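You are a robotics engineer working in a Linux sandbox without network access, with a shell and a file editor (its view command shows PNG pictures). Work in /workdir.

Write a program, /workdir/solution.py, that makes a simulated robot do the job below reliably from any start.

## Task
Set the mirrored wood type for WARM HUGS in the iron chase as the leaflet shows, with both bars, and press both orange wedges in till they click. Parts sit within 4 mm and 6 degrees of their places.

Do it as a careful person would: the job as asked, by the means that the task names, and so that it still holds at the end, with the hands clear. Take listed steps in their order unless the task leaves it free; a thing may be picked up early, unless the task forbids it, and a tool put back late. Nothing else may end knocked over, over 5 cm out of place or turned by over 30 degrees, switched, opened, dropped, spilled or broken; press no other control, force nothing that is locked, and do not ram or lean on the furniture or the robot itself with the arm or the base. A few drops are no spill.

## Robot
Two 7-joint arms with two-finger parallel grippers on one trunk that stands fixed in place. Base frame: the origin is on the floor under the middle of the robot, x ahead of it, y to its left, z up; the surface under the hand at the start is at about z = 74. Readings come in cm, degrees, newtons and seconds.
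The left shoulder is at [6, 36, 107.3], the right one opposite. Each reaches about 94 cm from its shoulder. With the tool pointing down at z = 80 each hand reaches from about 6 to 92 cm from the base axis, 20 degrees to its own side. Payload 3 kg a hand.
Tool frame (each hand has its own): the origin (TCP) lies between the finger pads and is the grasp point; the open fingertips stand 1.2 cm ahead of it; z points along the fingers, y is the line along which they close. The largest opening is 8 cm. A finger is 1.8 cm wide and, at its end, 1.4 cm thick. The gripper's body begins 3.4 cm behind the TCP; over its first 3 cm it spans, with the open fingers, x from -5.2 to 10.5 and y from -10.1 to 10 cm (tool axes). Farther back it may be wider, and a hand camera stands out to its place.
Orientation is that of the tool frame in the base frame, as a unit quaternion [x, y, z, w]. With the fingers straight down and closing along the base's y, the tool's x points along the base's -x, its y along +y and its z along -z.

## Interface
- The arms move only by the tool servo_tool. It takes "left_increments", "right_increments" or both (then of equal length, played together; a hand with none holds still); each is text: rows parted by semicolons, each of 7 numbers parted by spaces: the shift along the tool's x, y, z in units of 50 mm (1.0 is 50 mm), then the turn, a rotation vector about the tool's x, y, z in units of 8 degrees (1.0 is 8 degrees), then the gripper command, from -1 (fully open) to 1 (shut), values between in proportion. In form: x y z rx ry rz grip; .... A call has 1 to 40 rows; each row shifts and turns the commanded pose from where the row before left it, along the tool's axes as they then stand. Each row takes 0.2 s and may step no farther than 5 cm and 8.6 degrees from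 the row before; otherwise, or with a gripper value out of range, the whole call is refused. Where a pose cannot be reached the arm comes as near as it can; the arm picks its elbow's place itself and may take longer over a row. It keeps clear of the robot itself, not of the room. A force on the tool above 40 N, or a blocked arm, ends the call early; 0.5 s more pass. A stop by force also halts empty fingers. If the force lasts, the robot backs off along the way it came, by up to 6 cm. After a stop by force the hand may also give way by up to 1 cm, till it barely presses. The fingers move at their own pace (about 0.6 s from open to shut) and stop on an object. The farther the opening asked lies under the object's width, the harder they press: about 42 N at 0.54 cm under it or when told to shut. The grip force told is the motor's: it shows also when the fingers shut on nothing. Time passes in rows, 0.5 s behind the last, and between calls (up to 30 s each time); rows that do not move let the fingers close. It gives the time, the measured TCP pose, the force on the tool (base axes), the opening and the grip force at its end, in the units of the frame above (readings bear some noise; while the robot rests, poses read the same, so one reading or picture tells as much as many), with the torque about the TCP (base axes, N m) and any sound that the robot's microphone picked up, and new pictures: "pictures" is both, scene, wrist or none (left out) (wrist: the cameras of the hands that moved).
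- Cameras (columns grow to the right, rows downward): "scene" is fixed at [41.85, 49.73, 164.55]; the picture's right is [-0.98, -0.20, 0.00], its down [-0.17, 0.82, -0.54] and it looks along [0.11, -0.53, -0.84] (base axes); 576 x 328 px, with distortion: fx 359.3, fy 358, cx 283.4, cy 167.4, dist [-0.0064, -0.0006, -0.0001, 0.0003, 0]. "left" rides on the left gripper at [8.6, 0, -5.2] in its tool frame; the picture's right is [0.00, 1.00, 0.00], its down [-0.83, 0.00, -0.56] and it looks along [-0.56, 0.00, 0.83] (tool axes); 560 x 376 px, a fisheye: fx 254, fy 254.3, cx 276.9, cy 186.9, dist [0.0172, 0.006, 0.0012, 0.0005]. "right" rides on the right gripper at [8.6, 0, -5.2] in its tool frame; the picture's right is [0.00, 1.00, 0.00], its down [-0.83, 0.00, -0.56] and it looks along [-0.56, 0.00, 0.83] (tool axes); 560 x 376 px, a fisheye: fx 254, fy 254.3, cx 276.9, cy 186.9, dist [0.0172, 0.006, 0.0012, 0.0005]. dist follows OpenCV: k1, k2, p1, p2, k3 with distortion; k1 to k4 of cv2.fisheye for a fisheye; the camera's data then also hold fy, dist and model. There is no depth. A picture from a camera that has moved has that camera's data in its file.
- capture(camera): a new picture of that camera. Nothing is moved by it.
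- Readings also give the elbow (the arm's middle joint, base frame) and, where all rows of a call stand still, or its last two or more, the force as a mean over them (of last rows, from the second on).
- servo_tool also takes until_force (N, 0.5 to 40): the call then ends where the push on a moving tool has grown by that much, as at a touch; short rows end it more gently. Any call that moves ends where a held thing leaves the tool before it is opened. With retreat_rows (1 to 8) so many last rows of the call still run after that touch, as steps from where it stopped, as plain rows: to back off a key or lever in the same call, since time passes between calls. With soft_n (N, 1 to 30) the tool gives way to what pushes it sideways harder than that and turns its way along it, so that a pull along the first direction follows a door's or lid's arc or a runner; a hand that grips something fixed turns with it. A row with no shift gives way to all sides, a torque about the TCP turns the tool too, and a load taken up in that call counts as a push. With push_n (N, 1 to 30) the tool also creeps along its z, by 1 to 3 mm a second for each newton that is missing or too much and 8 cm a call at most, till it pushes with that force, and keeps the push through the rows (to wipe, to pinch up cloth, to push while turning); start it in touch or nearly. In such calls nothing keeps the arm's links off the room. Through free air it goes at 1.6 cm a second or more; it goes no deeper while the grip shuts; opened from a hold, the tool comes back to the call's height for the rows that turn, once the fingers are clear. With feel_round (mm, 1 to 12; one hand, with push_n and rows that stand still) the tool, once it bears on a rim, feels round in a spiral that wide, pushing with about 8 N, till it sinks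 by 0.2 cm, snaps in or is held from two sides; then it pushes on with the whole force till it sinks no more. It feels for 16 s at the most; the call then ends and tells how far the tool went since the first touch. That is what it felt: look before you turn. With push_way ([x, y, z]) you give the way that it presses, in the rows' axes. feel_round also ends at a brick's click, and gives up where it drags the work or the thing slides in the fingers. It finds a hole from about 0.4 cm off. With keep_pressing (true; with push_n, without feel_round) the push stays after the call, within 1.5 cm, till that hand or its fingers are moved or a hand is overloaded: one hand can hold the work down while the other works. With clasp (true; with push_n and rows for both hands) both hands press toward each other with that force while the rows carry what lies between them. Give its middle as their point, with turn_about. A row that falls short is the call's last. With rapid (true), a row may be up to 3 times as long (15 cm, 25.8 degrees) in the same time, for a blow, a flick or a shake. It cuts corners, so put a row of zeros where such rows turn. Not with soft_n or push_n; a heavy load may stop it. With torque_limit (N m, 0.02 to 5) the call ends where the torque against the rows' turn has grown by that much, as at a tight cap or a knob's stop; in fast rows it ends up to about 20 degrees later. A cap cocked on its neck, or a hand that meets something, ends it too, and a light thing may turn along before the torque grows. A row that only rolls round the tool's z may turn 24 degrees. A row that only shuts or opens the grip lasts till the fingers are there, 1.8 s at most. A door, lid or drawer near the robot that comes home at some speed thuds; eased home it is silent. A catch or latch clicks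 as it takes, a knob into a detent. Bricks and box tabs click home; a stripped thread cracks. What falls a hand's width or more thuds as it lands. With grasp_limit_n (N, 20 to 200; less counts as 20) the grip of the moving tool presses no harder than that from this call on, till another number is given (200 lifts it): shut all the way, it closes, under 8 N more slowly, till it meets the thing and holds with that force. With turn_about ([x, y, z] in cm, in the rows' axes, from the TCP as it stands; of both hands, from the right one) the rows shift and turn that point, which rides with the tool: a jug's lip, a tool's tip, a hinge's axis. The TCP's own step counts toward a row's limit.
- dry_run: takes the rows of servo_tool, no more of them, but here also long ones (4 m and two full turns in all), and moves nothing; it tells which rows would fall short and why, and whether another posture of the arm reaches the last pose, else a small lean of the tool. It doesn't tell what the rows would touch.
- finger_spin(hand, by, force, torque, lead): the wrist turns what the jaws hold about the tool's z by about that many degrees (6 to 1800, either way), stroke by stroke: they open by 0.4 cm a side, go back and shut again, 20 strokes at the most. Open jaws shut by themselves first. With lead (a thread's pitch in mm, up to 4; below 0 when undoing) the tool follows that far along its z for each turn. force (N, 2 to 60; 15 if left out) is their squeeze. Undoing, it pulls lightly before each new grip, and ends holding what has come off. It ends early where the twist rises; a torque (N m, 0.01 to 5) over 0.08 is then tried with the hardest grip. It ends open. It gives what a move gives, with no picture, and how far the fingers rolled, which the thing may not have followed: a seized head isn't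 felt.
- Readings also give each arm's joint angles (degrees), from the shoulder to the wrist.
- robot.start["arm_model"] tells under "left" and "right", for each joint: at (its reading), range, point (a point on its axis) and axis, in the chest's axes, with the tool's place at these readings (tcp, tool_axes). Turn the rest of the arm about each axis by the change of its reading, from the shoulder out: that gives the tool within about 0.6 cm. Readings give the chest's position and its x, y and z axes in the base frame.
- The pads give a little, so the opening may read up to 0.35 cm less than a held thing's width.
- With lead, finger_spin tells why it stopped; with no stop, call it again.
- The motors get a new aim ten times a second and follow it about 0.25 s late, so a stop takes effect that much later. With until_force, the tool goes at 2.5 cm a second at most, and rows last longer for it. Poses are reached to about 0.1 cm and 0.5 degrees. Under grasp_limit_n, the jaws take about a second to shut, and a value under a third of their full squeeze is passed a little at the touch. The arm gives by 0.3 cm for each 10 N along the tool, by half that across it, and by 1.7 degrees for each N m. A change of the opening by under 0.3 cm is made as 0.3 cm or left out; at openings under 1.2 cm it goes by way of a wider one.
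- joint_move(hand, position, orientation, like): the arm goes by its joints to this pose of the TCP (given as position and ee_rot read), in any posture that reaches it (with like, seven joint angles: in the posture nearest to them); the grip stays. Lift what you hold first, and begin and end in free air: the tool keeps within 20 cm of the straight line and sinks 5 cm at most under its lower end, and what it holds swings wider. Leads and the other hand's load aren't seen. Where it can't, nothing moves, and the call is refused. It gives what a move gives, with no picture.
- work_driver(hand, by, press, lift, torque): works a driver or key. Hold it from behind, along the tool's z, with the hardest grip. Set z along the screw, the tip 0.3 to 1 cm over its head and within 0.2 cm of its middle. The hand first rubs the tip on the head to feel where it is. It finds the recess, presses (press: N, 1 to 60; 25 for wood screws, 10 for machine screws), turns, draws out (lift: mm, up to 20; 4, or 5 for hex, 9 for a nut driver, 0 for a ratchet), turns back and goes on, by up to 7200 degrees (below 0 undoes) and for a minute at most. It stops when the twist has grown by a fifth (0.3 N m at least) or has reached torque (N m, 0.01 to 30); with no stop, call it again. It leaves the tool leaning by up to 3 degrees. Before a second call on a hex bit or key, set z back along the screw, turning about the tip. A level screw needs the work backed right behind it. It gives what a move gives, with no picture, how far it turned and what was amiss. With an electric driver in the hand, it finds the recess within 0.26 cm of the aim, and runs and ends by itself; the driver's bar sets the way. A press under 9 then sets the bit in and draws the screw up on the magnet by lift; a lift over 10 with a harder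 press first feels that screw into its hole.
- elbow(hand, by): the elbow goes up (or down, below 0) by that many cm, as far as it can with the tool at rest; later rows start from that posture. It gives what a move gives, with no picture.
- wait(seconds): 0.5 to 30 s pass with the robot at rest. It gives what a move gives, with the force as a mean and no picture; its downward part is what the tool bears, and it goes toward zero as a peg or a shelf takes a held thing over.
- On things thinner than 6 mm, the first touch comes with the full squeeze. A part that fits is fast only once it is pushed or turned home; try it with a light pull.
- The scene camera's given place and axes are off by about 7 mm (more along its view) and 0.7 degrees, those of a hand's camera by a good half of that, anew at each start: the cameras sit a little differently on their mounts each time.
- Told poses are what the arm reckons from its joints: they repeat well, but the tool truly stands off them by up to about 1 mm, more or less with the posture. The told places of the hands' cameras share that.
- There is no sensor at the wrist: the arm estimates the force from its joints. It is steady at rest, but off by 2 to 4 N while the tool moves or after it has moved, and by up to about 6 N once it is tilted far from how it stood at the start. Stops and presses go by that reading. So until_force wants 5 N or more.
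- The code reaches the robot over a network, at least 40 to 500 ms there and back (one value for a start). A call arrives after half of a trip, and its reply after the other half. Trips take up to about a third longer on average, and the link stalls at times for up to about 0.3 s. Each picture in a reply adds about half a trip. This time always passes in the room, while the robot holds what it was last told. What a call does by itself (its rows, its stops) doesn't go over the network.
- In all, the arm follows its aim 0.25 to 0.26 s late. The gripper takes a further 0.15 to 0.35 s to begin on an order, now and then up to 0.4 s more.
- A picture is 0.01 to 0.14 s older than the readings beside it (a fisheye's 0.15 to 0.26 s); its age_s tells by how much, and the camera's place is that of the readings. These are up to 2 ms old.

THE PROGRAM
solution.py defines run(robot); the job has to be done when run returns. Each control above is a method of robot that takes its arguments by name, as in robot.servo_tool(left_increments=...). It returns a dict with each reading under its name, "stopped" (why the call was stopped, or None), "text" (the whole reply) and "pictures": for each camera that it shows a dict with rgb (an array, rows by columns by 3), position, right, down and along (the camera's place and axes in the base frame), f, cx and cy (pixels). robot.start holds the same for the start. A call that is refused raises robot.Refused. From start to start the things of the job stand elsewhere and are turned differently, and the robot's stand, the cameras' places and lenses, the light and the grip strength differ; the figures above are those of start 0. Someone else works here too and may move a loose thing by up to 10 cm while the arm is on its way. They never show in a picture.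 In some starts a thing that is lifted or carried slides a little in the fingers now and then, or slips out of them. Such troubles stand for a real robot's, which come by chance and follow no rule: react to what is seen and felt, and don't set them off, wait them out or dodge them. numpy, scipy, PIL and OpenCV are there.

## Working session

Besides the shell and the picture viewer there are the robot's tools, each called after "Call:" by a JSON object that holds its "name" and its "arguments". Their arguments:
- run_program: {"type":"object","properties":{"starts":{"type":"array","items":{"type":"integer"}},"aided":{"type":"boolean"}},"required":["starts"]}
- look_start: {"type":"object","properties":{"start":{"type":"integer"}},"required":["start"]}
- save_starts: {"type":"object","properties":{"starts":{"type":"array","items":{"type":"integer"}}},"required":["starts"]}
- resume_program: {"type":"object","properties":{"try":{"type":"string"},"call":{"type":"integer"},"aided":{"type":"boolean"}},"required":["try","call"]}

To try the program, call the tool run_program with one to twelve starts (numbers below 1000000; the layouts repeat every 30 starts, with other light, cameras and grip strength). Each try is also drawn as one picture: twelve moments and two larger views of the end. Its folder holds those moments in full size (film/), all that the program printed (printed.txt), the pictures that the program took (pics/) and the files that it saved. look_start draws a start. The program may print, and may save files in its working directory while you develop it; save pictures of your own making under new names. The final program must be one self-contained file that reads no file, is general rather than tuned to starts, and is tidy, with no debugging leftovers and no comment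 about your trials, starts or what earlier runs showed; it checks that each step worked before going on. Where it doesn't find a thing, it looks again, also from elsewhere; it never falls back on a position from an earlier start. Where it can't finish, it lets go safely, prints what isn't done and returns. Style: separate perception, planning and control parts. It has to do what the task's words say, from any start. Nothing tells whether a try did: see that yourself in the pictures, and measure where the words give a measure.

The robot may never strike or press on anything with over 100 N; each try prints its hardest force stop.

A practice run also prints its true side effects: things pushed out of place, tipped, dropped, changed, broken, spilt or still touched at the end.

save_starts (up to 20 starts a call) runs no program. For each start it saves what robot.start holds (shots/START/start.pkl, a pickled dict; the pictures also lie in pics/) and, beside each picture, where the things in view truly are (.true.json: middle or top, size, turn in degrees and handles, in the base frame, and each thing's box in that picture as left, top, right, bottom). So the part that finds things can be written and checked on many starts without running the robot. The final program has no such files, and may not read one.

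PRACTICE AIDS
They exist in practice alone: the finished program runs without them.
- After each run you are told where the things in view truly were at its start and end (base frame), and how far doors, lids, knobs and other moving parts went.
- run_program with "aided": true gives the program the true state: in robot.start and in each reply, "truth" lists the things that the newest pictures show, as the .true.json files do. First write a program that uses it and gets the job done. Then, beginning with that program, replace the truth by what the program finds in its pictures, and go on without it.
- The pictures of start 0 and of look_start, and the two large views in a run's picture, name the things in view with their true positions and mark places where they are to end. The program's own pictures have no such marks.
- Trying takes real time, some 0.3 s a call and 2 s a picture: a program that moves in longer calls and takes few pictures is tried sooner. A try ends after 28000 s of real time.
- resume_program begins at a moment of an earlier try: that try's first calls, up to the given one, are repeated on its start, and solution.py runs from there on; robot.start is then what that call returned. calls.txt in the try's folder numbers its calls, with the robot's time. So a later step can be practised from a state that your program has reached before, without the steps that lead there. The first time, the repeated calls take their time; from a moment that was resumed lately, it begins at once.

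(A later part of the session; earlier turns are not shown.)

```bash
cd /workdir && cat solution.py; ls runs/00*/ | head -200; cat tmp/truth.py
```

```text
"""Sets the wood type for WARM HUGS in the iron chase and locks it with the two wedges.

Lengths are in cm and angles in degrees.  The file has five parts: the geometry of
the kit, perception, planning, control, and the job that ties them together.
"""
import itertools

import cv2
import numpy as np
from scipy.optimize import linear_sum_assignment
from scipy.spatial import ConvexHull
from scipy.spatial.transform import Rotation


# =============================================================================
# Geometry
# =============================================================================

X, Y, Z = np.eye(3)


def vec(*values):
    return np.array(values, float)


def unit(v):
    return v / (np.linalg.norm(v, axis=-1, keepdims=True) + 1e-12)


def turn(axis, angle):
    return Rotation.from_rotvec(np.asarray(axis, float) * np.radians(angle)).as_matrix()


def turn_vector(matrix):
    return Rotation.from_matrix(matrix).as_rotvec(degrees=True)


def angle_between(a, b):
    return float(np.degrees(np.arccos(np.clip(unit(a) @ unit(b), -1, 1))))


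def heading(v):
    return float(np.degrees(np.arctan2(v[1], v[0])))


def wrap(angle, period=360):
    return (angle + period / 2) % period - period / 2


def corners(size):
    return np.array(list(itertools.product((-0.5, 0.5), repeat=3))) * size


class Pose:
    """A rigid placement; the columns of R are its axes."""

    def __init__(self, p=(0, 0, 0), R=None):
        self.p = np.array(p, float)
        self.R = np.eye(3) if R is None else np.array(R, float)

    def __matmul__(self, other):
        if isinstance(other, Pose):
            return Pose(self.R @ other.p + self.p, self.R @ other.R)
        return np.asarray(other, float) @ self.R.T + self.p

    def inverse(self):
        return Pose(-self.R.T @ self.p, self.R.T)

    def shifted(self, by):
        return Pose(self.p + by, self.R)

    def at_height(self, z):
        return Pose((self.p[0], self.p[1], z), self.R)

    def nudged(self, step):
        """Shifted by step[:3] and turned about its origin by step[3:] (radians)."""
        return Pose(self.p + step[:3], Rotation.from_rotvec(step[3:]).as_matrix() @ self.R)


class Box:
    def __init__(self, pose, size):
        self.pose, self.size = pose, np.array(size, float)

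    def moved(self, frame):
        return Box(frame @ self.pose, self.size)

    def corners(self):
        return self.pose @ corners(self.size)

    def blocks(self, eye, points):
        """Which of the points this box hides from the eye."""
        start = (eye - self.pose.p) @ self.pose.R
        way = (points - eye) @ self.pose.R + 1e-9
        a, b = (-self.size / 2 - start) / way, (self.size / 2 - start) / way
        enter, leave = np.minimum(a, b).max(-1), np.maximum(a, b).min(-1)
        return (enter < leave) & (enter < 0.995) & (leave > 0)

    def gap(self, other):
        """A lower bound of the distance to another box, below zero where they overlap."""
        a, b = self.pose.R.T, other.pose.R.T
        crossed = np.cross(a[:, None], b[None]).reshape(9, 3)
        axes = np.vstack([a, b, unit(crossed[np.linalg.norm(crossed, axis=1) > 1e-3])])
        reach = np.abs(axes @ a.T) @ self.size / 2 + np.abs(axes @ b.T) @ other.size / 2
        return float((np.abs(axes @ (other.pose.p - self.pose.p)) - reach).max())


def span(x, y, z):
    """The box between these limits on each axis."""
    limits = np.array([x, y, z], float)
    return Box(Pose(limits.mean(1)), np.ptp(limits, axis=1))


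import pickle
DOWN = np.diag([-1.0, 1.0, -1.0])
def upright(yaw): return turn(Z,yaw)@DOWN
def split(R):
    axis=np.cross(-Z,R[:,2]); swing=unit(axis)*angle_between(-Z,R[:,2])
    return swing, heading(-(turn(swing,1).T@R)[:,0])
class Arm:
    def __init__(s,robot,side):
        s.robot,s.side=robot,side; s.sign=1 if side=='left' else -1; s.asked=8.0
        s.read(robot.start); s.aim=s.pose; s.doubt=0.02**2; s.n=0
    def read(s,o):
        s.o=o; s.pose=Pose(o[s.side+'_position'],Rotation.from_quat(o[s.side+'_ee_rot']).as_matrix())
        s.force=np.array(o[s.side+'_ft_force']); s.opening=o[s.side+'_gripper_width']
    def unwrapped(s,pose):
        mid=heading(pose.p-vec(6,36*s.sign,0))-45*s.sign
        return mid+wrap(split(pose.R)[1]-mid)
    def path(s,a,b,step):
        sa,sb=split(a.R)[0],split(b.R)[0]; ya,yb=s.unwrapped(a),s.unwrapped(b)
        n=max(1,int(np.ceil(max(np.linalg.norm(b.p-a.p)/step,(np.linalg.norm(sb-sa)+abs(yb-ya))/8))))
        return [Pose(a.p+(b.p-a.p)*t,turn(sa+(sb-sa)*t,1)@upright(ya+(yb-ya)*t)) for t in np.arange(1,n+1)/n]
    def text(s,poses):
        rows=[]
        for a,b in zip(poses,poses[1:]):
            d=a.inverse()@b; rows.append(' '.join('%.6f'%v for v in (*d.p/5,*turn_vector(d.R)/8,1-s.asked/4)))
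        return '; '.join(rows)
    def move(s,*way,step=4.0,hold=0,tag='',**kw):
        poses=[s.aim]
        for w in way: poses+=s.path(poses[-1],w,step)
        poses+=[poses[-1]]*hold
        for i in range(0,len(poses)-1,40):
            part=poses[i:i+41]
            o=s.robot.servo_tool(**{s.side+'_increments':s.text(part)},**kw); s.read(o)
            s.aim=part[-1]; off=s.pose.p-s.aim.p
            if o['stopped'] or np.linalg.norm(off)>.6:
                s.aim=s.pose; s.doubt=.05**2; break
            s.doubt+=(.002*np.linalg.norm(part[-1].p-part[0].p))**2
            if np.linalg.norm(s.force)<5:
                g=s.doubt/(s.doubt+.045**2); s.doubt*=1-g
                s.aim=s.aim.nudged(np.r_[g*off,np.radians(turn_vector(s.pose.R@s.aim.R.T))*.15])
        extra=[l for l in o['text'].split('\n') if 'sound' in l or 'click' in l or 'short' in l or 'left the' in l]
        if tag or o['stopped'] or extra or np.linalg.norm(s.pose.p-poses[-1].p)>.2:
            print(s.side[0],tag,poses[-1].p.round(2),(s.pose.p-poses[-1].p).round(2),turn_vector(s.pose.R@poses[-1].R.T).round(1),'F',s.force,'w',s.opening,o[s.side+'_grip_force'],(o['stopped'] or '')[:70],extra)
        return o
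    def grip(s,w,tag='',**kw):
        s.asked=w; return s.move(hold=1,tag=tag,**kw)
    def shot(s,name):
        s.move(hold=1)
        o=s.robot.capture(camera=s.side); s.n+=1
        pickle.dump((o['pictures'][s.side],s.pose.p,s.pose.R,o.get('truth'),s.opening),open(name+'.pkl','wb'))
        return o.get('truth')
def run(robot):
    A={1:Arm(robot,'left'),-1:Arm(robot,'right')}
    C=vec(65.5,3,75.0)
    def park(a): a.move(a.aim.at_height(max(90,a.aim.p[2])),Pose((38,42*a.sign,103),upright(-20*a.sign)))
    def report(a,tag):
        tr=a.shot(tag+a.side)
        print('   TRUTH',tag,[(t['centre'],t['yaw'],t['tilt']) for t in tr if ('wedge' in t['name'] and abs(t['centre'][1]-a.pose.p[1])<7) or 'chase' in t['name'] or 'stick' in t['name']])
    for sg,c,yaw in ((1,(59.9,37.1),-128),(-1,(64.9,-23.7),-124)):
        a=A[sg]; a.asked=5.2
        # tool heading is opposite to the tip
        g=Pose((*c,76.1),upright(yaw+90+180)); S=vec(55,3+22*sg,74.6)
        a.move(g.at_height(84),g.at_height(79)); report(a,'w0'); a.move(g,step=1); a.grip(2.8,'grip'); 
        a.move(g.at_height(80),Pose(S+5.4*Z,upright(0))); a.move(Pose(S+1.55*Z,upright(0)),step=1); a.grip(5.2); a.move(a.aim.at_height(80)); report(a,'w1')
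        R=turn(Y,50)@DOWN; g=Pose(S+vec(.6+.25,0,1.56),R)
        a.move(g.shifted(4*Z)); report(a,'w2'); a.move(g,step=.5,tag='tiltdown',until_force=8); a.grip(2.8,'grip'); report(a,'w3')
        held=a.pose.inverse()@Pose(S+.7*Z,turn(Y,90))
        a.move(g.shifted(6*Z)); 
        slot=C+vec(-4.85,4.2*sg,1.0)
        if sg==1:
            t=Pose(S+1.0*Z+.1*Z,turn(Y,6))@held.inverse()
            a.move(t.shifted(5*Z)); report(a,'w4'); a.move(t,step=.5,tag='stand',until_force=8); report(a,'w5'); a.grip(4.2,'open'); a.move(t.shifted(4*Z),step=1)
            a.asked=5.0; g=Pose(S+vec(-.1,0,2+1.2-.7),upright(0)); a.move(g.shifted(3*Z)); report(a,'w6'); a.move(g,step=1); a.grip(2.8,'grip')
            t=Pose(slot+vec(-.1,0,1.5),upright(0)); a.move(g.at_height(81),t.at_height(81)); report(a,'w7')
            a.move(t.shifted(.55*Z),step=.2,tag='in',until_force=8); report(a,'w8'); a.grip(4.0,'open'); a.move(t.at_height(81)); report(a,'w9')
        else:
            t=Pose(slot+.95*Z)@held.inverse()
            a.move(t.shifted(4*Z)); report(a,'w4'); a.move(t,step=.3,tag='in',until_force=8); report(a,'w5'); a.grip(4.2,'open'); a.move(t.shifted(4*Z),step=1)
            a.move(Pose(slot,upright(0)).at_height(81)); report(a,'w9')
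        a.grip(0); p=Pose(slot+vec(-.1,0,2.2),upright(0))
        for dz in (1.0,.7,.5,.4,.3,.2,.1,0,-.1,-.2,-.3,-.4,-.5,-.6,-.7):
            o=a.move(p.shifted(dz*Z),step=.5,tag='press',hold=1)
            if a.force[2]>24: break
        print(o['text'][-400:])
        a.move(p.at_height(81)); report(a,'w10')
        park(a)
runs/003_start1/:
pics

runs/004_start1/:
calls.txt
film
film.png
leaf0.pkl
leaf1.pkl
leaf2.pkl
leaf3.pkl
leaf4.pkl
pics
printed.txt
solution.py
top0.pkl
top1.pkl
top2.pkl

runs/005_start1/:
calls.txt
film
film.png
hand0.pkl
hand1.pkl
handL0.pkl
handL1.pkl
leaf0.pkl
leaf1.pkl
leaf2.pkl
leaf3.pkl
leaf4.pkl
leaf5.pkl
leaf6.pkl
pics
printed.txt
solution.py
wedge0.pkl
wedge1.pkl
wedge2.pkl

runs/006_start3/:
a_fir_block.pkl
a_heart_block.pkl
a_letter_a_block.pkl
a_letter_g_block.pkl
a_letter_h_block.pkl
a_letter_m_block.pkl
a_letter_r_block.pkl
a_letter_s_block.pkl
a_letter_u_block.pkl
a_letter_w_block.pkl
a_snowflake_block.pkl
b_fir_block.pkl
b_heart_block.pkl
b_letter_a_block.pkl
b_letter_g_block.pkl
b_letter_h_block.pkl
b_letter_m_block.pkl
b_letter_r_block.pkl
b_letter_s_block.pkl
b_letter_u_block.pkl
b_letter_w_block.pkl
b_snowflake_block.pkl
cal0.pkl
cal1.pkl
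cal10.pkl
cal11.pkl
cal12.pkl
cal13.pkl
cal14.pkl
cal15.pkl
cal16.pkl
cal2.pkl
cal3.pkl
cal4.pkl
cal5.pkl
cal6.pkl
cal7.pkl
cal8.pkl
cal9.pkl
calR0.pkl
calR1.pkl
calR10.pkl
calR11.pkl
calR12.pkl
calR13.pkl
calR14.pkl
calR15.pkl
calR16.pkl
calR2.pkl
calR3.pkl
calR4.pkl
calR5.pkl
calR6.pkl
calR7.pkl
calR8.pkl
calR9.pkl
calls.txt
film
film.png
pics
printed.txt
solution.py

runs/007_start3/:
after_blue_foot_stick.pkl
after_brown_reglet_bar.pkl
after_fir_block.pkl
after_heart_block.pkl
after_letter_a_block.pkl
after_letter_g_block.pkl
after_letter_h_block.pkl
after_letter_m_block.pkl
after_letter_r_block.pkl
after_letter_s_block.pkl
after_letter_u_block.pkl
after_letter_w_block.pkl
after_snowflake_block.pkl
calls.txt
film
film.png
hover_blue_foot_stick.pkl
hover_brown_reglet_bar.pkl
hover_fir_block.pkl
hover_heart_block.pkl
hover_letter_a_block.pkl
hover_letter_g_block.pkl
hover_letter_h_block.pkl
hover_letter_m_block.pkl
hover_letter_r_block.pkl
hover_letter_s_block.pkl
hover_letter_u_block.pkl
hover_letter_w_block.pkl
hover_snowflake_block.pkl
low_blue_foot_stick.pkl
low_brown_reglet_bar.pkl
pics
printed.txt
solution.py

runs/008_start3/:
calls.txt
film
film.png
pics
printed.txt
solution.py
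w0left.pkl
w0right.pkl
w10left.pkl
w10right.pkl
w1left.pkl
w1right.pkl
w2left.pkl
w2right.pkl
w3left.pkl
w3right.pkl
w4left.pkl
w4right.pkl
w5left.pkl
w5right.pkl
w6left.pkl
w7left.pkl
w8left.pkl
w9left.pkl
w9right.pkl
import json,pickle
def truth(i):
    T={}
    for c in ('scene','left','right'):
        for t in json.load(open(f'/workdir/shots/{i}/pics/000_{c}.true.json'))['things']:
            T[(t['name'],tuple(t.get('centre',[])))]=t
    return list(T.values())
```

View /workdir/start0/pics/000_scene.png

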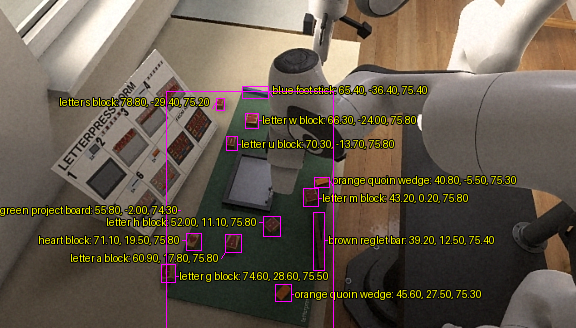

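View /workdir/tmp/b.png

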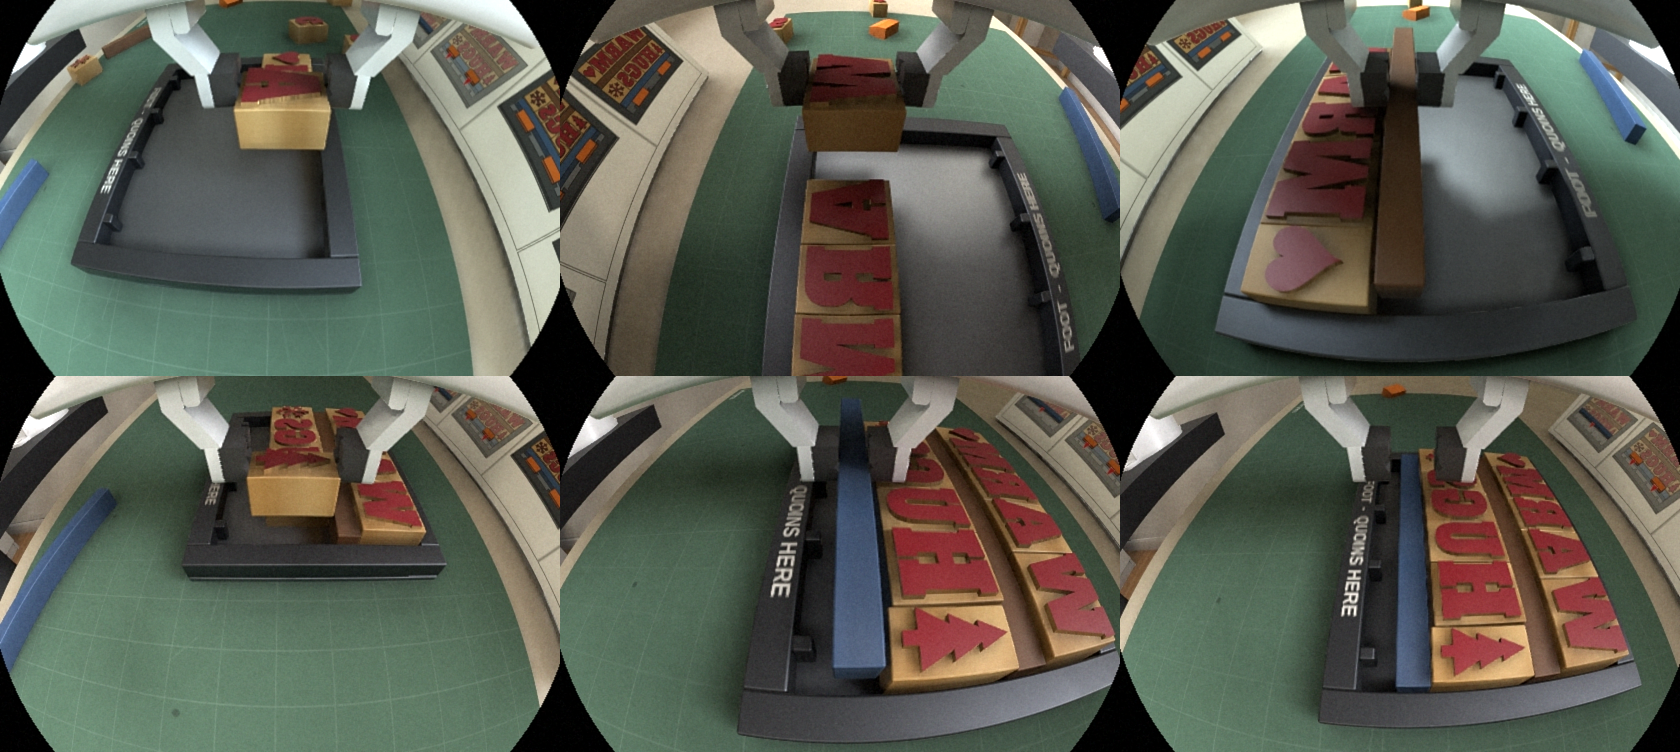

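```bash
cd /workdir && cat runs/008_start3/printed.txt | cut -c1-260 | head -120; cat runs/008_start3/calls.txt | cut -c1-160 | sed -n 215,300p
```

```text
l  [59.9 37.1 79. ] [0.18 0.12 0.05] [ 0.2 -0.1  0.4] F [-2.  -2.4  0.6] w 5.18 0.1  []
   TRUTH w0 [([61.9, 3.0, 75.8], -90.0, 0), ([59.9, 37.1, 75.3], -128.0, 72)]
l grip [59.91 37.12 76.11] [0.02 0.06 0.03] [ 0.2 -0.1  0.1] F [-0.3 -2.1  0.2] w 3.54 31.6  []
   TRUTH w1 [([61.9, 3.0, 75.8], -90.0, 0), ([55.0, 25.1, 75.3], 90.0, 72)]
   TRUTH w2 [([61.9, 3.0, 75.8], -90.0, 0), ([55.0, 25.1, 75.3], 90.0, 72)]
l tiltdown [55.85 25.   76.16] [-0.06  0.04 -0.05] [0.  0.1 0.4] F [ 0.1 -1.8 -1.4] w 5.24 0.2  []
l grip [55.84 25.01 76.15] [-0.05  0.02 -0.02] [0.  0.  0.3] F [-0.3 -1.8 -1.2] w 3.51 31.0  []
   TRUTH w3 [([61.9, 3.0, 75.8], -90.0, 0), ([55.0, 25.1, 75.3], 90.0, 72)]
   TRUTH w4 [([61.9, 3.0, 75.8], -90.0, 0), ([55.0, 25.1, 80.6], 90.0, 13)]
l stand [54.26 25.03 76.57] [-0.03  0.    0.04] [-0.2 -0.1 -0.1] F [ 0.5 -1.4  2. ] w 3.51 31.0 stopped in row 10 (left hand): the force on the tool changed by as muc []
   TRUTH w5 [([61.9, 3.0, 75.8], -90.0, 0), ([55.0, 25.1, 75.7], 90.0, 13)]
l open [54.23 25.03 76.61] [0.01 0.01 0.  ] [0.1 0.  0. ] F [ 0.5 -0.4  0.8] w 4.21 0.1  []
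   TRUTH w6 [([61.9, 3.0, 75.8], -90.0, 0), ([55.2, 25.1, 75.6], 90.0, 0)]
l grip [54.91 24.99 77.1 ] [ 0.04 -0.02  0.01] [ 0.1  0.  -0. ] F [-1.8 -2.6 -1.6] w 3.51 31.9  []
   TRUTH w7 [([61.9, 3.0, 75.8], -90.0, 0), ([60.9, 7.2, 79.5], 90.0, 0)]
l in [60.55  7.2  78.05] [-0.04  0.01 -0.05] [ 0.2  0.1 -0.1] F [-4.3 -0.7  2.3] w 3.51 31.5  []
   TRUTH w8 [([62.1, 3.0, 75.8], -90.0, 0), ([60.8, 7.2, 76.5], 90.0, 0)]
l open [60.53  7.2  78.03] [ 0.06 -0.03 -0.03] [ 0.2  0.1 -0.1] F [-0.6 -0.7 -0.5] w 4.02 0.1  []
   TRUTH w9 [([62.1, 3.0, 75.8], -90.0, 0), ([60.6, 7.2, 76.1], 90.0, 0)]
l press [60.55  7.2  79.2 ] [ 0.02  0.02 -0.02] [ 0.1  0.1 -0.1] F [-1.7 -2.1  0.9] w 0.0 23.9  []
l press [60.55  7.2  78.9 ] [ 0.02  0.04 -0.05] [ 0.  -0.3 -0.1] F [-1.  -2.6 -0.3] w 0.0 23.7  []
l press [60.55  7.2  78.7 ] [0.04 0.06 0.  ] [ 0.  -0.3 -0.1] F [-0.4 -1.8 -0.4] w 0.0 24.2  []
l press [60.55  7.2  78.6 ] [ 0.04  0.06 -0.  ] [ 0.  -0.3 -0.1] F [-0.5 -1.5 -1.8] w 0.0 23.2  []
l press [60.55  7.2  78.5 ] [-0.01 -0.03  0.01] [ 0.  -0.3 -0.1] F [-1.2 -0.9 -0.8] w 0.0 23.8  []
l press [60.55  7.2  78.4 ] [ 0.   -0.03  0.  ] [0.1 0.  0.3] F [ 0.6 -1.2 -0.1] w 0.0 24.4  []
l press [60.55  7.2  78.3 ] [ 0.01 -0.03  0.06] [0.1 0.  0.3] F [ 0.2 -2.2  1.1] w 0.0 23.9  []
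l press [60.55  7.2  78.2 ] [ 0.02 -0.05  0.15] [0.  0.  0.3] F [-0.2 -2.   4. ] w 0.0 24.5  []
l press [60.55  7.2  78.1 ] [ 0.05 -0.06  0.25] [ 0.  -0.1  0.3] F [-0.5 -1.8  6.3] w 0.0 23.9  []
l press [60.55  7.2  78.  ] [ 0.05 -0.06  0.35] [ 0.  -0.1  0.3] F [-0.6 -1.9  6.2] w 0.0 23.9  []
l press [60.55  7.2  77.9 ] [ 0.07 -0.07  0.45] [0.1 0.  0.3] F [-1.9 -0.8  8.6] w 0.0 24.6  []
l press [60.55  7.2  77.8 ] [ 0.05 -0.07  0.54] [ 0.  -0.2  0.2] F [-0.6 -1.3 10.5] w 0.0 23.7  []
l press [60.55  7.2  77.7 ] [ 0.05 -0.05  0.52] [0.1 0.  0.3] F [-3.8  1.6 14.5] w 0.0 24.0  []
l press [60.55  7.2  77.6 ] [ 0.07 -0.06  0.62] [0.1 0.  0.3] F [-3.3  1.2 13.8] w 0.0 24.1  []
l press [60.55  7.2  77.5 ] [ 0.07 -0.05  0.71] [-0.3 -0.1  0. ] F [-6.2  2.2 31. ] w 0.0 24.1  []
, -0.6]
right_ft_torque: [0.05, -0.12, 0.1]
right_gripper_width: 1.81
right_grip_force: 0.1
right_joint angles: [6.0, -39.5, -16.6, 160.1, -12.3, 58.6, -20.5]
right_elbow: [-7.7, -39.8, 136.7]
left joints allow a turn about the tool's z of: [270.0, -50.0]
chest position: [-0.07, -0.0, 107.3]
chest axes: [[1.0, 0.0, 0.0008], [0.0, 1.0, 0.0], [-0.0008, 0.0, 1.0]]
stops so far: 1, the hardest at 40 N
l  [60.55  7.2  81.  ] [-0.1   0.16 -1.44] [0.  0.3 0. ] F [ 0.  -0.4 -0.5] w 0.0 23.8  []
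   TRUTH w10 [([62.1, 3.0, 75.8], -90.0, 0), ([60.6, 7.2, 76.0], 90.0, 0)]
r  [ 64.9 -23.7  79. ] [ 0.08 -0.27  0.07] [ 0.2  0.2 -0.7] F [-0.7 -0.8 -1.7] w 5.21 0.1  []
   TRUTH w0 [([62.1, 3.0, 75.8], -90.0, 0), ([64.9, -23.7, 75.3], -124.0, 90), ([65.5, 3.0, 75.4], -90.0, 0)]
r grip [ 64.9  -23.7   76.09] [ 0.03 -0.03 -0.06] [ 0.2  0.2 -0.2] F [-1.3 -2.6  0.6] w 3.51 31.9  []
   TRUTH w1 [([62.1, 3.0, 75.8], -90.0, 0), ([55.1, -19.0, 75.3], 90.0, 90)]
   TRUTH w2 [([62.1, 3.0, 75.8], -90.0, 0), ([55.1, -19.0, 75.3], 90.0, 90)]
r tiltdown [ 55.85 -19.    76.16] [ 0.    0.   -0.03] [-0.2 -0.1 -0.3] F [-2.3  0.1 -0.2] w 5.21 0.1  []
r grip [ 55.85 -19.    76.16] [0.   0.   0.01] [-0.1  0.1  0.2] F [-2.2  0.9 -0.3] w 3.54 32.0  []
   TRUTH w3 [([62.1, 3.0, 75.8], -90.0, 0), ([55.1, -19.0, 75.3], 90.0, 90)]
   TRUTH w4 [([62.1, 3.0, 75.8], -90.0, 0), ([60.7, -1.3, 80.9], 90.0, 2)]
r in [59.78 -1.2  77.81] [-0.04 -0.09  0.4 ] [-0.   0.2 -0.3] F [-0.3 -1.5  0.9] w 3.51 30.4 stopped in row 14 (right hand): the force on the tool changed by as mu []
   TRUTH w5 [([62.1, 3.0, 75.8], -90.0, 0), ([60.7, -1.3, 77.2], 90.0, 2)]
r open [59.74 -1.28 78.21] [0. 0. 0.] [0. 0. 0.] F [-0.4 -1.5  0.6] w 4.21 0.1  []
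   TRUTH w9 [([62.1, 3.0, 75.8], -90.0, 0), ([60.8, -1.4, 76.6], 95.0, 23)]
r press [60.55 -1.2  79.2 ] [0.04 0.03 0.19] [ 0.2 -0.3  0.1] F [-1.2 -1.   5.1] w 0.0 24.4  []
r press [60.55 -1.2  78.9 ] [0.08 0.04 0.48] [ 0.1 -0.3  0.1] F [-2.5 -2.  10.1] w 0.0 23.9  []
r press [60.55 -1.2  78.7 ] [0.09 0.04 0.67] [ 0.1 -0.3  0.1] F [-3.7 -2.6 14.1] w 0.0 24.1  []
r press [60.55 -1.2  78.6 ] [0.11 0.05 0.73] [-0.5 -0.1  0.1] F [-4.8 -3.4 28.7] w 0.0 23.9  []
]
right_ft_torque: [-0.45, -0.15, 0.13]
right_gripper_width: 0.0
right_grip_force: 23.9
right_joint angles: [63.1, 47.1, -33.2, 101.5, 35.6, 42.6, 11.1]
right_elbow: [22.61, -13.22, 123.82]
right joints allow a turn about the tool's z of: [120.0, -270.0]
chest position: [-0.09, -0.0, 107.31]
chest axes: [[1.0, 0.0, 0.0006], [0.0, 1.0, 0.0], [-0.0006, 0.0, 1.0]]
stops so far: 1, the hardest at 40 N
r  [60.55 -1.2  81.  ] [-0.2  -0.09 -1.47] [0.1 0.2 0.1] F [ 0.5 -0.4  0.3] w 0.0 25.1  []
   TRUTH w10 [([62.1, 3.0, 75.8], -90.0, 0), ([60.7, -1.3, 76.6], 91.0, 21)]
r  [ 38. -42. 103.] [-0.18  0.03 -0.17] [ 0.6 -0.  -0.3] F [-1.  -0.7  0.3] w 0.0 24.2  []
215 317.3 s servo_tool
216 317.4 s capture
217 318.4 s servo_tool
218 323.1 s servo_tool
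219 329.1 s servo_tool
220 329.9 s servo_tool
221 329.9 s capture
222 331.1 s servo_tool
223 332.9 s servo_tool
224 339.2 s servo_tool
225 340.6 s servo_tool
226 341.8 s servo_tool
227 342.5 s servo_tool
228 343.3 s servo_tool
229 343.4 s capture
230 345.4 s servo_tool
231 346.1 s servo_tool
232 346.2 s capture
233 348.6 s servo_tool
234 350.4 s servo_tool
235 351.1 s servo_tool
236 351.2 s capture
237 352.2 s servo_tool
238 355.0 s servo_tool
239 355.7 s servo_tool
240 355.8 s capture
241 358.8 s servo_tool
242 359.6 s servo_tool
243 359.6 s capture
244 360.8 s servo_tool
245 362.2 s servo_tool
246 363.8 s servo_tool
247 364.5 s servo_tool
248 364.6 s capture
249 366.0 s servo_tool
250 367.2 s servo_tool
251 368.9 s servo_tool
252 369.7 s servo_tool
253 369.8 s capture
254 373.3 s servo_tool
255 374.1 s servo_tool
256 374.2 s capture
257 375.4 s servo_tool
258 376.3 s servo_tool
259 377.1 s servo_tool
260 377.1 s capture
261 378.5 s servo_tool
262 380.1 s servo_tool
263 381.1 s servo_tool
264 382.0 s servo_tool
265 383.0 s servo_tool
266 383.9 s servo_tool
267 384.9 s servo_tool
268 385.9 s servo_tool
269 386.9 s servo_tool
270 387.8 s servo_tool
271 388.8 s servo_tool
272 389.8 s servo_tool
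273 390.7 s servo_tool
274 391.7 s servo_tool
275 392.6 s servo_tool
276 393.8 s servo_tool
277 394.6 s servo_tool
278 395.4 s servo_tool
279 395.4 s capture
280 398.8 s servo_tool
281 403.7 s servo_tool
282 404.5 s servo_tool
283 404.6 s capture
284 405.8 s servo_tool
285 407.6 s servo_tool
286 412.2 s servo_tool
287 413.5 s servo_tool
288 414.5 s servo_tool
289 415.3 s servo_tool
290 416.0 s servo_tool
291 416.1 s capture
292 418.1 s servo_tool
293 418.9 s servo_tool
294 418.9 s capture
295 421.3 s servo_tool
296 423.0 s servo_tool
297 423.8 s servo_tool
298 423.9 s capture
299 424.9 s servo_tool
300 427.8 s servo_tool
```

```bash
cd /workdir && sed -n '/^def run/,$p' runs/007_start3/solution.py; cat runs/007_start3/printed.txt | cut -c1-220 | head -70
```

```text
def run(robot):
    A={1:Arm(robot,'left'),-1:Arm(robot,'right')}
    T={t['name']:t for t in robot.start['truth']}
    C=vec(65.3,3,75.0); cur=[None]
    def park(a): a.move(a.aim.at_height(max(90,a.aim.p[2])),Pose((38,42*a.sign,103),upright(-20*a.sign)))
    def use(sg):
        if cur[0] and cur[0]!=sg: park(A[cur[0]])
        cur[0]=sg; return A[sg]
    def report(a,name,tag):
        tr=a.shot(tag+'_'+name.replace(' ','_'))
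        for t in tr:
            if t['name']==name: print('   TRUTH',name,t['centre'],t['yaw'],t['tilt'])
    def pick(a,p,yaw,width,name):
        g=Pose(p,upright(yaw)); a.asked=width+1.4
        a.move(a.aim.at_height(84),g.at_height(84),g.at_height(p[2]+2)); a.move(g,step=1,tag='down'); a.grip(width-.8,'grip'); a.move(g.at_height(81),step=2)
        return g
    for a in A.values(): park(a)
    print(robot.dry_run(left_increments='0 0 0 0 0 0 -1; -14 0 2 0 0 0 -1'))
    for r,row in enumerate(ROWS):
        y=7.8
        for k,(n,w) in enumerate(row):
            t=T[n+' block']; c=np.array(t['centre']); yaw=t['yaw']; top=t['foot_top_z'][0]+2.1
            a=use(1 if c[1]>0 else -1); print('=====',n)
            if n=='letter u':
                g=pick(a,vec(*c[:2],top+1.2-1.2),yaw+90,w,n); c=vec(52,8,0); yaw=-90
                a.move(Pose((52,8,81),upright(0)),Pose((52,8,76.75),upright(0))); a.grip(w+1.4); a.move(a.aim.at_height(82))
            over=.8 if r==0 else .6
            py=-90*a.sign; gy=py+wrap(yaw+90)
            mid=heading(c-vec(6,36*a.sign,0))-45*a.sign
            if abs(wrap(gy-mid))>155: py+=180; gy+=180; print('other yaw')
            pick(a,vec(*c[:2],top+1.2-over),gy,3.6,n)
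            goal=Pose(C+vec(3.8-4.8*r,y-w/2,2.1+1.2-over),upright(py)); y-=w
            drop=.12 if r==0 else over+.2+.1
            start=goal.shifted(vec(-.25,-.25,0))
            a.move(start.at_height(81)); report(a,n+' block','hover')
            if k==len(row)-1:
                a.move(start.shifted(Z*1.45),step=.5,tag='high'); a.move(goal.shifted(vec(-.25,.15,1.45)),step=.08,tag='side',until_force=7)
                a.move(a.aim.at_height(goal.p[2]+drop),step=.2,tag='low',until_force=8)
            else:
                a.move(start.shifted(Z*2.5),step=1); a.move(start.shifted(Z*drop),step=.3,tag='low',until_force=8)
            a.move(goal.shifted(vec(.12,.12,drop)),step=.1,tag='push',hold=1)
            a.move(Pose(a.pose.p,goal.R),tag='relax')
            a.grip(4.0,'open'); a.move(a.aim.at_height(81),step=1); report(a,n+' block','after')
        n=['brown reglet bar','blue foot stick'][r]; t=T[n]; c=np.array(t['centre']); a=use(1 if c[1]>0 else -1); print('=====',n)
        gy=-45*a.sign+wrap(t['yaw']+45*a.sign,180); over=.6
        pick(a,vec(*c[:2],76.3+1.2-over),gy,1.2,n)
        goal=Pose(C+vec(1.4-4.8*r,0,1.7+1.2-over),upright(-90*a.sign)); drop=2.3+.1-1.7+over
        a.move(goal.at_height(81).shifted(-.3*X)); report(a,n,'hover')
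        low=Pose(goal.p+vec(-.2,-.25*a.sign,drop+.1),turn(X,-4*a.sign)@goal.R)
        a.move(low,step=.3,tag='low',until_force=8); report(a,n,'low')
        a.move(low.shifted(vec(0,.45*a.sign,0)),step=.08,tag='side',until_force=6)
        a.move(a.aim.shifted(vec(.2,0,0)),step=.08,tag='fwd',until_force=6)
        a.grip(1.8,'open'); a.move(a.aim.at_height(81),step=1); report(a,n,'after')
    for a in A.values(): park(a)
{'stopped': None, 'text': 'left hand would fall short: row 2 (row 2: the arm is stretched; short by 19.8 cm and 0.0 degrees; no clear posture reaches the last pose from here)', 'left hand would fall short': 'row 2 (row 2
===== heart
l down [68.3 36.6 77.1] [0.02 0.02 0.02] [ 0.2 -0.1 -0. ] F [-0.4 -1.3  0.7] w 5.0 0.0  []
l grip [68.31 36.61 77.11] [0.   0.01 0.  ] [ 0.1 -0.  -0. ] F [-0.3 -1.3  0.6] w 3.51 31.6  []
   TRUTH heart block [68.8, 9.4, 79.6] -90.0 0
l low [68.85  9.45 77.62] [-0.01  0.01  0.02] [ 0.2  0.  -0.1] F [-0.2 -1.5  0.7] w 3.51 31.3  []
l push [69.22  9.82 77.62] [-0.14 -0.11  0.02] [ 0.1  0.2 -0.3] F [-3.7 -2.7  0.8] w 3.51 32.1  []
l relax [69.08  9.71 77.64] [-0.01  0.01 -0.01] [ 0.2  0.  -0.2] F [ 0.4 -1.5  0. ] w 3.51 31.6  []
l open [69.08  9.71 77.64] [-0.01  0.01 -0.01] [ 0.1  0.  -0.1] F [ 1.1 -1.3  0. ] w 4.02 0.1  []
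   TRUTH heart block [69.1, 9.7, 76.2] -90.0 0
===== letter m
l down [54.6 37.8 77.1] [0.   0.02 0.11] [-0.2 -0.1  0.4] F [-1.  -2.4  3.3] w 5.02 0.3  []
l grip [54.6  37.81 77.14] [0.02 0.02 0.1 ] [-0.1  0.   0.4] F [ 0.9 -2.7  3.1] w 3.51 31.3  []
   TRUTH letter m block [69.0, 6.6, 79.5] -89.0 1
l low [68.85  6.55 77.62] [-0.01 -0.01  0.02] [ 0.1  0.2 -0. ] F [-1.  -2.   0.3] w 3.51 31.8  []
l push [69.22  6.92 77.62] [-0.15 -0.2   0.02] [-0.   0.3 -0.2] F [-4.6 -4.8  1.2] w 3.51 31.5  []
l relax [69.07  6.72 77.64] [-0.01 -0.01  0.  ] [-0.   0.2 -0.2] F [-1.6 -2.7  0.6] w 3.51 31.9  []
l open [69.07  6.72 77.64] [-0.01 -0.01  0.  ] [-0.   0.1 -0.1] F [-1.3 -1.9  0.6] w 4.02 0.0  []
   TRUTH letter m block [69.1, 6.8, 76.2] -90.0 0
===== letter r
r down [ 47.8 -22.3  77.1] [ 0.01 -0.03  0.  ] [-0.2 -0.   0.1] F [ 0.  -0.5  0.9] w 5.0 0.2  []
r grip [ 47.8  -22.31  77.1 ] [ 0.02 -0.02  0.  ] [-0.  -0.1  0. ] F [ 0.  -0.5  0.7] w 3.51 31.2  []
   TRUTH letter r block [69.0, 3.3, 79.6] -90.0 0
r low [68.85  3.45 77.62] [0.   0.03 0.01] [ 0.1 -0.1  0.2] F [-0.1 -0.4 -1. ] w 3.51 32.1  []
r push [69.22  3.82 77.62] [-0.15 -0.04 -0.03] [0.  0.2 0.2] F [-3.6 -3.7  0.2] w 3.51 31.8  []
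r relax [69.07  3.78 77.59] [-0.01 -0.01  0.  ] [ 0.2 -0.   0.1] F [ 0.4 -1.4 -0.3] w 3.51 31.8  []
r open [69.07  3.78 77.59] [-0.01 -0.01  0.  ] [ 0.1 -0.   0.1] F [ 0.6 -1.  -0.3] w 4.02 0.0  []
   TRUTH letter r block [69.1, 3.7, 76.2] -90.0 0
===== letter a
other yaw
l down [82.  32.8 76.5] [ 0.02  0.04 -0.09] [ 0.1 -0.1  0.1] F [-1.4 -2.   0.1] w 5.02 0.1  []
l grip [82.01 32.82 76.46] [ 0.03  0.01 -0.04] [-0.1 -0.2  0.1] F [-1.  -1.4 -0.5] w 3.51 31.2  []
   TRUTH letter a block [68.9, 0.7, 79.4] -90.0 1
l low [68.85  0.65 77.62] [ 0.   -0.03  0.16] [0.1 0.1 0.2] F [-1.5 -1.4  4.6] w 3.48 30.3  []
l push [69.22  1.02 77.62] [-0.13 -0.21  0.17] [-0.   0.2 -0. ] F [-2.3 -3.1  3.6] w 3.48 30.6  []
l relax [69.09  0.81 77.79] [-0.01  0.01  0.  ] [0.1 0.1 0.1] F [ 0.3 -2.  -0.1] w 3.48 30.6  []
l open [69.09  0.81 77.79] [-0.01  0.01 -0.01] [0.1 0.1 0.1] F [ 0.2 -2.  -0.2] w 4.0 0.1  []
   TRUTH letter a block [69.1, 0.9, 76.2] -90.0 0
===== letter w
other yaw
r down [ 72.5 -15.6  77.1] [ 0.01  0.   -0.02] [-0.1 -0.   0.1] F [-1.4 -0.9 -0.3] w 5.02 0.1  []
r grip [ 72.5  -15.6   77.09] [-0.03 -0.06 -0.  ] [-0.1 -0.   0.1] F [-0.4 -1.2 -0.1] w 3.51 31.8  []
   TRUTH letter w block [68.9, -2.9, 79.7] -90.0 0
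r high [68.85 -2.85 78.95] [ 0.    0.01 -0.02] [ 0.2 -0.   0.3] F [-1.  -1.4 -0.7] w 3.51 31.3  []
r side [68.85 -2.45 78.95] [-0.04 -0.07  0.  ] [ 0.   0.  -0.3] F [ 0.5 -3.2 -0.4] w 3.51 31.6  []
r low [68.84 -2.46 77.62] [-0.05 -0.06 -0.02] [ 0.2 -0.  -0.1] F [-0.6 -2.1 -0.2] w 3.51 31.3  []
r push [69.22 -2.48 77.62] [-0.14 -0.02 -0.02] [0.  0.2 0. ] F [-4.2 -2.8  1. ] w 3.51 31.4  []
r relax [69.08 -2.5  77.6 ] [-0.01 -0.02  0.  ] [ 0.   0.  -0.1] F [-0.8 -1.2 -0.2] w 3.51 31.5  []
r open [69.08 -2.5  77.6 ] [-0.01 -0.01  0.  ] [ 0.   0.  -0.1] F [-0.1  0.1  0.1] w 4.02 0.2  []
   TRUTH letter w block [69.1, -2.6, 76.2] -90.0 0
===== brown reglet bar
l down [50.5 25.9 76.9] [-0.02  0.06  0.08] [0.1 0.  0. ] F [-0.9 -2.3  0. ] w 2.59 0.1  []
l grip [50.49 25.93 76.93] [0.04 0.05 0.03] [0.1 0.  0. ] F [-0.9 -3.1  0. ] w 1.11 23.2  []
   TRUTH brown reglet bar [66.5, 3.0, 79.3] -90.0 0
l low [66.5   2.75 78.7 ] [0.02 0.06 0.06] [ 0.2 -0.2 -0.1] F [-1.7 -0.8  0.1] w 1.11 23.2  []
   TRUTH brown reglet bar [66.6, 2.6, 77.1] -90.0 4
l side [66.5  3.2 78.7] [ 0.09 -0.06  0.03] [ 0.2 -0.2 -0.1] F [-0.3 -0.4 -0.8] w 1.11 24.0  []
l fwd [66.72  3.19 78.71] [-0.05  0.05 -0.04] [ 0.2 -0.2 -0.1] F [-2.9 -0.6 -2.2] w 1.11 23.5  []
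l open [66.71  3.2  78.7 ] [ 0.05 -0.02  0.01] [ 0.1 -0.2 -0.1] F [-1.3 -2.1 -1.5] w 1.81 0.1  []
   TRUTH brown reglet bar [66.7, 3.0, 75.8] -90.0 0
===== snowflake
l down [44.9 16.  77.3] [-0.03 -0.01 -0.03] [ 0.  0. -0.] F [-0.1 -1.7 -0.4] w 5.0 0.1  []
l grip [44.89 16.   77.29] [-0.03  0.   -0.01] [ 0.  0. -0.] F [-0.2 -1.7 -0.4] w 3.51 32.1  []
   TRUTH snowflake block [64.1, 9.0, 79.4] -90.0 0
l low [64.05  8.95 78.6 ] [-0.01 -0.03 -0.03] [-0.2  0.1  0.2] F [ 0.2 -0.2 -0.4] w 3.51 32.0  []
l push [64.42  9.32 78.6 ] [-0.08 -0.14 -0.02] [-0.   0.3 -0. ] F [-4.6 -3.5  0.2] w 3.51 31.4  []
l relax [64.34  9.18 78.58] [-0.02  0.    0.  ] [0.1 0.1 0.2] F [-1.4 -1.3  0.1] w 3.51 31.7  []
l open [64.34  9.18 78.58] [-0.02  0.    0.  ] [0.2 0.1 0.1] F [-0.3 -0.8  0.2] w 4.02 0.1  []
   TRUTH snowflake block [64.3, 9.2, 76.2] -90.0 0
===== letter s
```

```bash
cd /workdir && cat src/00_head.py src/10_geometry.py dev/ctl0.py > solution.py && cat >> solution.py <<'EOF'
def run(robot):
    print(list(robot.start.keys()))
    def go(dz,**kw):
        o=robot.servo_tool(left_increments='0 0 %.4f 0 0 0 1'%(dz/5),**kw)
        print(round(dz,2),o['left_position'],o['left_ft_force'],o['stopped'],[ (k,v) for k,v in o.items() if not k.startswith(('left_','right_','chest','text','pictures','truth','clock','stopped','left j'))])
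        return o
    go(2.4)
    for k in range(16):
        o=go(.1)
    print(o['text'])
    go(-3,pictures='wrist')
    o=robot.capture(camera='left'); print(o['truth'])
EOF
```

```text
(no output)
```

Call:
{"name": "resume_program", "arguments": {"try": "008_start3", "call": 261, "aided": true}}

```text
start 3: the program ran to its end; ended at 393 s after 19 calls; force stops 0; side effects: none; picture: runs/009_start3/film.png
truly, at the start (base frame, cm): letter w block middle [72.5, -15.6, 75.8], turned 43.0 degrees; letter a block middle [82.0, 32.8, 75.2], turned 140.0 degrees; letter r block middle [47.8, -22.3, 75.8], turned 110.0 degrees; letter m block middle [54.6, 37.8, 75.8], turned 73.0 degrees; heart block middle [68.3, 36.6, 75.8], turned -71.0 degrees; brown reglet bar middle [50.5, 25.9, 75.4], turned -131.0 degrees; fir block middle [64.9, -31.7, 75.8], turned -175.0 degrees; letter h block middle [78.2, 38.6, 75.8], turned 103.0 degrees; letter u block middle [76.7, 15.7, 75.8], turned -91.0 degrees; letter g block middle [71.5, 20.3, 75.8], turned 109.0 degrees; letter s block middle [76.7, -22.0, 75.8], turned 174.0 degrees; snowflake block middle [44.9, 16.0, 75.8], turned -121.0 degrees; blue foot stick middle [47.7, -6.4, 75.4], turned -107.0 degrees; orange quoin wedge middle [59.8, 37.1, 75.3], turned -131.0 degrees; orange quoin wedge middle [64.9, -23.7, 75.3], turned -124.0 degrees; iron chase middle [65.3, 3.0, 75.4], turned -90.0 degrees
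truly, at the end (base frame, cm): letter w block middle [69.3, -2.6, 76.2], turned -90.0 degrees; letter a block middle [69.3, 0.9, 76.2], turned -90.0 degrees; letter r block middle [69.3, 3.7, 76.2], turned -90.0 degrees; letter m block middle [69.3, 6.8, 76.2], turned -90.0 degrees; heart block middle [69.3, 9.7, 76.2], turned -90.0 degrees; brown reglet bar middle [66.9, 3.0, 75.8], turned -90.0 degrees; fir block middle [64.5, -3.7, 76.2], turned -90.0 degrees; letter h block middle [64.5, -1.2, 76.2], turned -90.0 degrees; letter u block middle [64.5, 1.5, 76.2], turned -90.0 degrees; letter g block middle [64.5, 4.1, 76.2], turned -90.0 degrees; letter s block middle [64.5, 6.5, 76.2], turned -90.0 degrees; snowflake block middle [64.5, 9.2, 76.2], turned -90.0 degrees; blue foot stick middle [62.1, 2.9, 75.8], turned -90.0 degrees; orange quoin wedge middle [60.6, 7.2, 76.0], turned 91.0 degrees; orange quoin wedge middle [64.9, -23.7, 75.3], turned -124.0 degrees; green project board middle [60.8, 3.0, 74.3], turned -90.0 degrees
joints allow a turn about the tool's z of: [270.0, -50.0]
chest position: [-0.08, 0.03, 107.3]
chest axes: [[1.0, 0.0, 0.0007], [0.0, 1.0, -0.0001], [-0.0007, 0.0001, 1.0]]
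stops so far: 1, the hardest at 40 N
-3 [60.55, 7.21, 79.83] [-0.1, -1.4, 0.4] None [('heard', 'pop'), ('stops so far', '1, the hardest at 40 N')]
[{'name': 'letter w block', 'centre': [69.3, -2.6, 76.2], 'size': [4.0, 3.6, 2.3], 'yaw': -90.0, 'tilt': 0, 'foot_top_z': [75.0, 77.3]}, {'name': 'letter a block', 'centre': [69.3, 0.9, 76.2], 'size': [3.0, 3.6, 2.3], 'yaw': -90.0, 'tilt': 0, 'foot_top_z': [75.0, 77.3]}, {'name': 'letter r block', 'centre': [69.3, 3.7, 76.2], 'size': [2.6, 3.6, 2.3], 'yaw': -90.0, 'tilt': 0, 'foot_top_z': [75.0, 77.3]}, {'name': 'letter m block', 'centre': [69.3, 6.8, 76.2], 'size': [3.6, 3.6, 2.3], 'yaw': -90.0, 'tilt': 0, 'foot_top_z': [75.0, 77.3]}, {'name': 'heart block', 'centre': [69.3, 9.7, 76.2], 'size': [2.2, 3.6, 2.3], 'yaw': -90.0, 'tilt': 0, 'foot_top_z': [75.0, 77.3]}, {'name': 'brown reglet bar', 'centre': [66.9, 3.0, 75.8], 'size': [15.4, 1.2, 1.7], 'yaw': -90.0, 'tilt': 0, 'foot_top_z': [75.0, 76.7]}, {'name': 'fir block', 'centre': [64.5, -3.7, 76.2], 'size': [2.0, 3.6, 2.3], 'yaw': -90.0, 'tilt': 0, 'foot_top_z': [75.0, 77.3]}, {'name': 'letter h block', 'centre': [64.5, -1.2, 76.2], 'size': [2.9, 3.6, 2.3], 'yaw': -90.0, 'tilt': 0, 'foot_top_z': [75.0, 77.3]}, {'name': 'letter u block', 'centre': [64.5, 1.5, 76.2], 'size': [2.5, 3.6, 2.3], 'yaw': -90.0, 'tilt': 0, 'foot_top_z': [75.0, 77.3]}, {'name': 'letter g block', 'centre': [64.5, 4.1, 76.2], 'size': [2.7, 3.6, 2.3], 'yaw': -90.0, 'tilt': 0, 'foot_top_z': [75.0, 77.3]}, {'name': 'letter s block', 'centre': [64.5, 6.5, 76.2], 'size': [2.1, 3.6, 2.3], 'yaw': -90.0, 'tilt': 0, 'foot_top_z': [75.0, 77.3]}, {'name': 'snowflake block', 'centre': [64.5, 9.2, 76.2], 'size': [3.2, 3.6, 2.3], 'yaw': -90.0, 'tilt': 0, 'foot_top_z': [75.0, 77.3]}, {'name': 'blue foot stick', 'centre':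 [62.1, 2.9, 75.8], 'size': [15.4, 1.2, 1.7], 'yaw': -90.0, 'tilt': 0, 'foot_top_z': [75.0, 76.7]}, {'name': 'orange quoin wedge', 'centre': [60.6, 7.2, 76.0], 'size': [3.6, 1.4, 2.0], 'yaw': 91.0, 'tilt': 0, 'foot_top_z': [75.0, 77.0]}, {'name': 'orange quoin wedge', 'centre': [64.9, -23.7, 75.3], 'size': [3.6, 1.4, 2.0], 'yaw': -124.0, 'tilt': 90, 'foot_top_z': [74.6, 76.0]}, {'name': 'green project board', 'centre': [60.8, 3.0, 74.3], 'size': [72.0, 35.0, 0.6], 'yaw': -90.0, 'tilt': 0, 'foot_top_z': [74.0, 74.6]}]
```

```bash
cd /workdir && cat runs/009_start3/printed.txt | cut -c1-300 | head -60
```

```text
['stopped', 'text', 'clock', 'left_position', 'left_ee_rot', 'left_ft_force', 'left_mean force', 'left_ft_torque', 'left_gripper_width', 'left_grip_force', 'left_joint angles', 'left_elbow', 'right_position', 'right_ee_rot', 'right_ft_force', 'right_mean force', 'right_ft_torque', 'right_gripper_wid
2.4 [60.61, 7.21, 78.39] [-1.4, -2.1, -0.1] None [('stops so far', '1, the hardest at 40 N')]
0.1 [60.62, 7.23, 78.37] [-2.0, -2.2, 2.2] None [('stops so far', '1, the hardest at 40 N')]
0.1 [60.62, 7.23, 78.37] [-1.9, -2.4, 2.7] None [('stops so far', '1, the hardest at 40 N')]
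0.1 [60.63, 7.22, 78.36] [-2.4, -1.8, 4.8] None [('stops so far', '1, the hardest at 40 N')]
0.1 [60.64, 7.22, 78.35] [-3.1, -1.4, 7.1] None [('stops so far', '1, the hardest at 40 N')]
0.1 [60.65, 7.21, 78.35] [-3.8, -0.8, 9.3] None [('stops so far', '1, the hardest at 40 N')]
0.1 [60.66, 7.21, 78.34] [-4.4, -0.3, 11.4] None [('stops so far', '1, the hardest at 40 N')]
0.1 [60.64, 7.28, 78.25] [-2.4, 0.7, 11.9] None [('heard', 'snap'), ('stops so far', '1, the hardest at 40 N')]
0.1 [60.65, 7.28, 78.24] [-4.6, 1.6, 14.1] None [('stops so far', '1, the hardest at 40 N')]
0.1 [60.66, 7.27, 78.24] [-4.9, 2.0, 16.2] None [('stops so far', '1, the hardest at 40 N')]
0.1 [60.67, 7.27, 78.24] [-5.7, 2.4, 18.2] None [('stops so far', '1, the hardest at 40 N')]
0.1 [60.67, 7.27, 78.24] [-6.4, 3.1, 20.5] None [('stops so far', '1, the hardest at 40 N')]
0.1 [60.68, 7.27, 78.23] [-6.9, 3.6, 22.6] None [('stops so far', '1, the hardest at 40 N')]
0.1 [60.69, 7.27, 78.23] [-4.6, 2.7, 24.2] None [('stops so far', '1, the hardest at 40 N')]
0.1 [60.7, 7.25, 78.24] [-5.2, 3.3, 26.5] None [('stops so far', '1, the hardest at 40 N')]
0.1 [60.7, 7.25, 78.24] [-5.9, 3.8, 28.8] None [('stops so far', '1, the hardest at 40 N')]
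0.1 [60.71, 7.24, 78.24] [-6.7, 4.3, 30.8] None [('stops so far', '1, the hardest at 40 N')]
clock: 392.1
left_position: [60.71, 7.24, 78.24]
left_ee_rot: [-0.002, 1.0, 0.0, 0.0]
left_ft_force: [-6.7, 4.3, 30.8]
left_ft_torque: [0.28, 0.1, -0.14]
left_gripper_width: 0.0
left_grip_force: 23.9
left_joint angles: [151.9, -67.5, -116.8, 105.1, -72.4, 59.9, 66.9]
left_elbow: [36.5, 43.9, 116.02]
right_position: [38.12, -42.01, 103.09]
right_ee_rot: [-0.173, 0.985, -0.001, 0.002]
right_ft_force: [-1.2, -2.8, 0.3]
right_ft_torque: [0.34, -0.19, 0.15]
right_gripper_width: 1.81
right_grip_force: 0.0
right_joint angles: [6.0, -39.5, -16.7, 160.1, -12.3, 58.7, -20.5]
right_elbow: [-7.71, -39.79, 136.71]
left joints allow a turn about the tool's z of: [270.0, -50.0]
chest position: [-0.08, 0.03, 107.3]
chest axes: [[1.0, 0.0, 0.0007], [0.0, 1.0, -0.0001], [-0.0007, 0.0001, 1.0]]
stops so far: 1, the hardest at 40 N
-3 [60.55, 7.21, 79.83] [-0.1, -1.4, 0.4] None [('heard', 'pop'), ('stops so far', '1, the hardest at 40 N')]
[{'name': 'letter w block', 'centre': [69.3, -2.6, 76.2], 'size': [4.0, 3.6, 2.3], 'yaw': -90.0, 'tilt': 0, 'foot_top_z': [75.0, 77.3]}, {'name': 'letter a block', 'centre': [69.3, 0.9, 76.2], 'size': [3.0, 3.6, 2.3], 'yaw': -90.0, 'tilt': 0, 'foot_top_z': [75.0, 77.3]}, {'name': 'letter r block', '
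```

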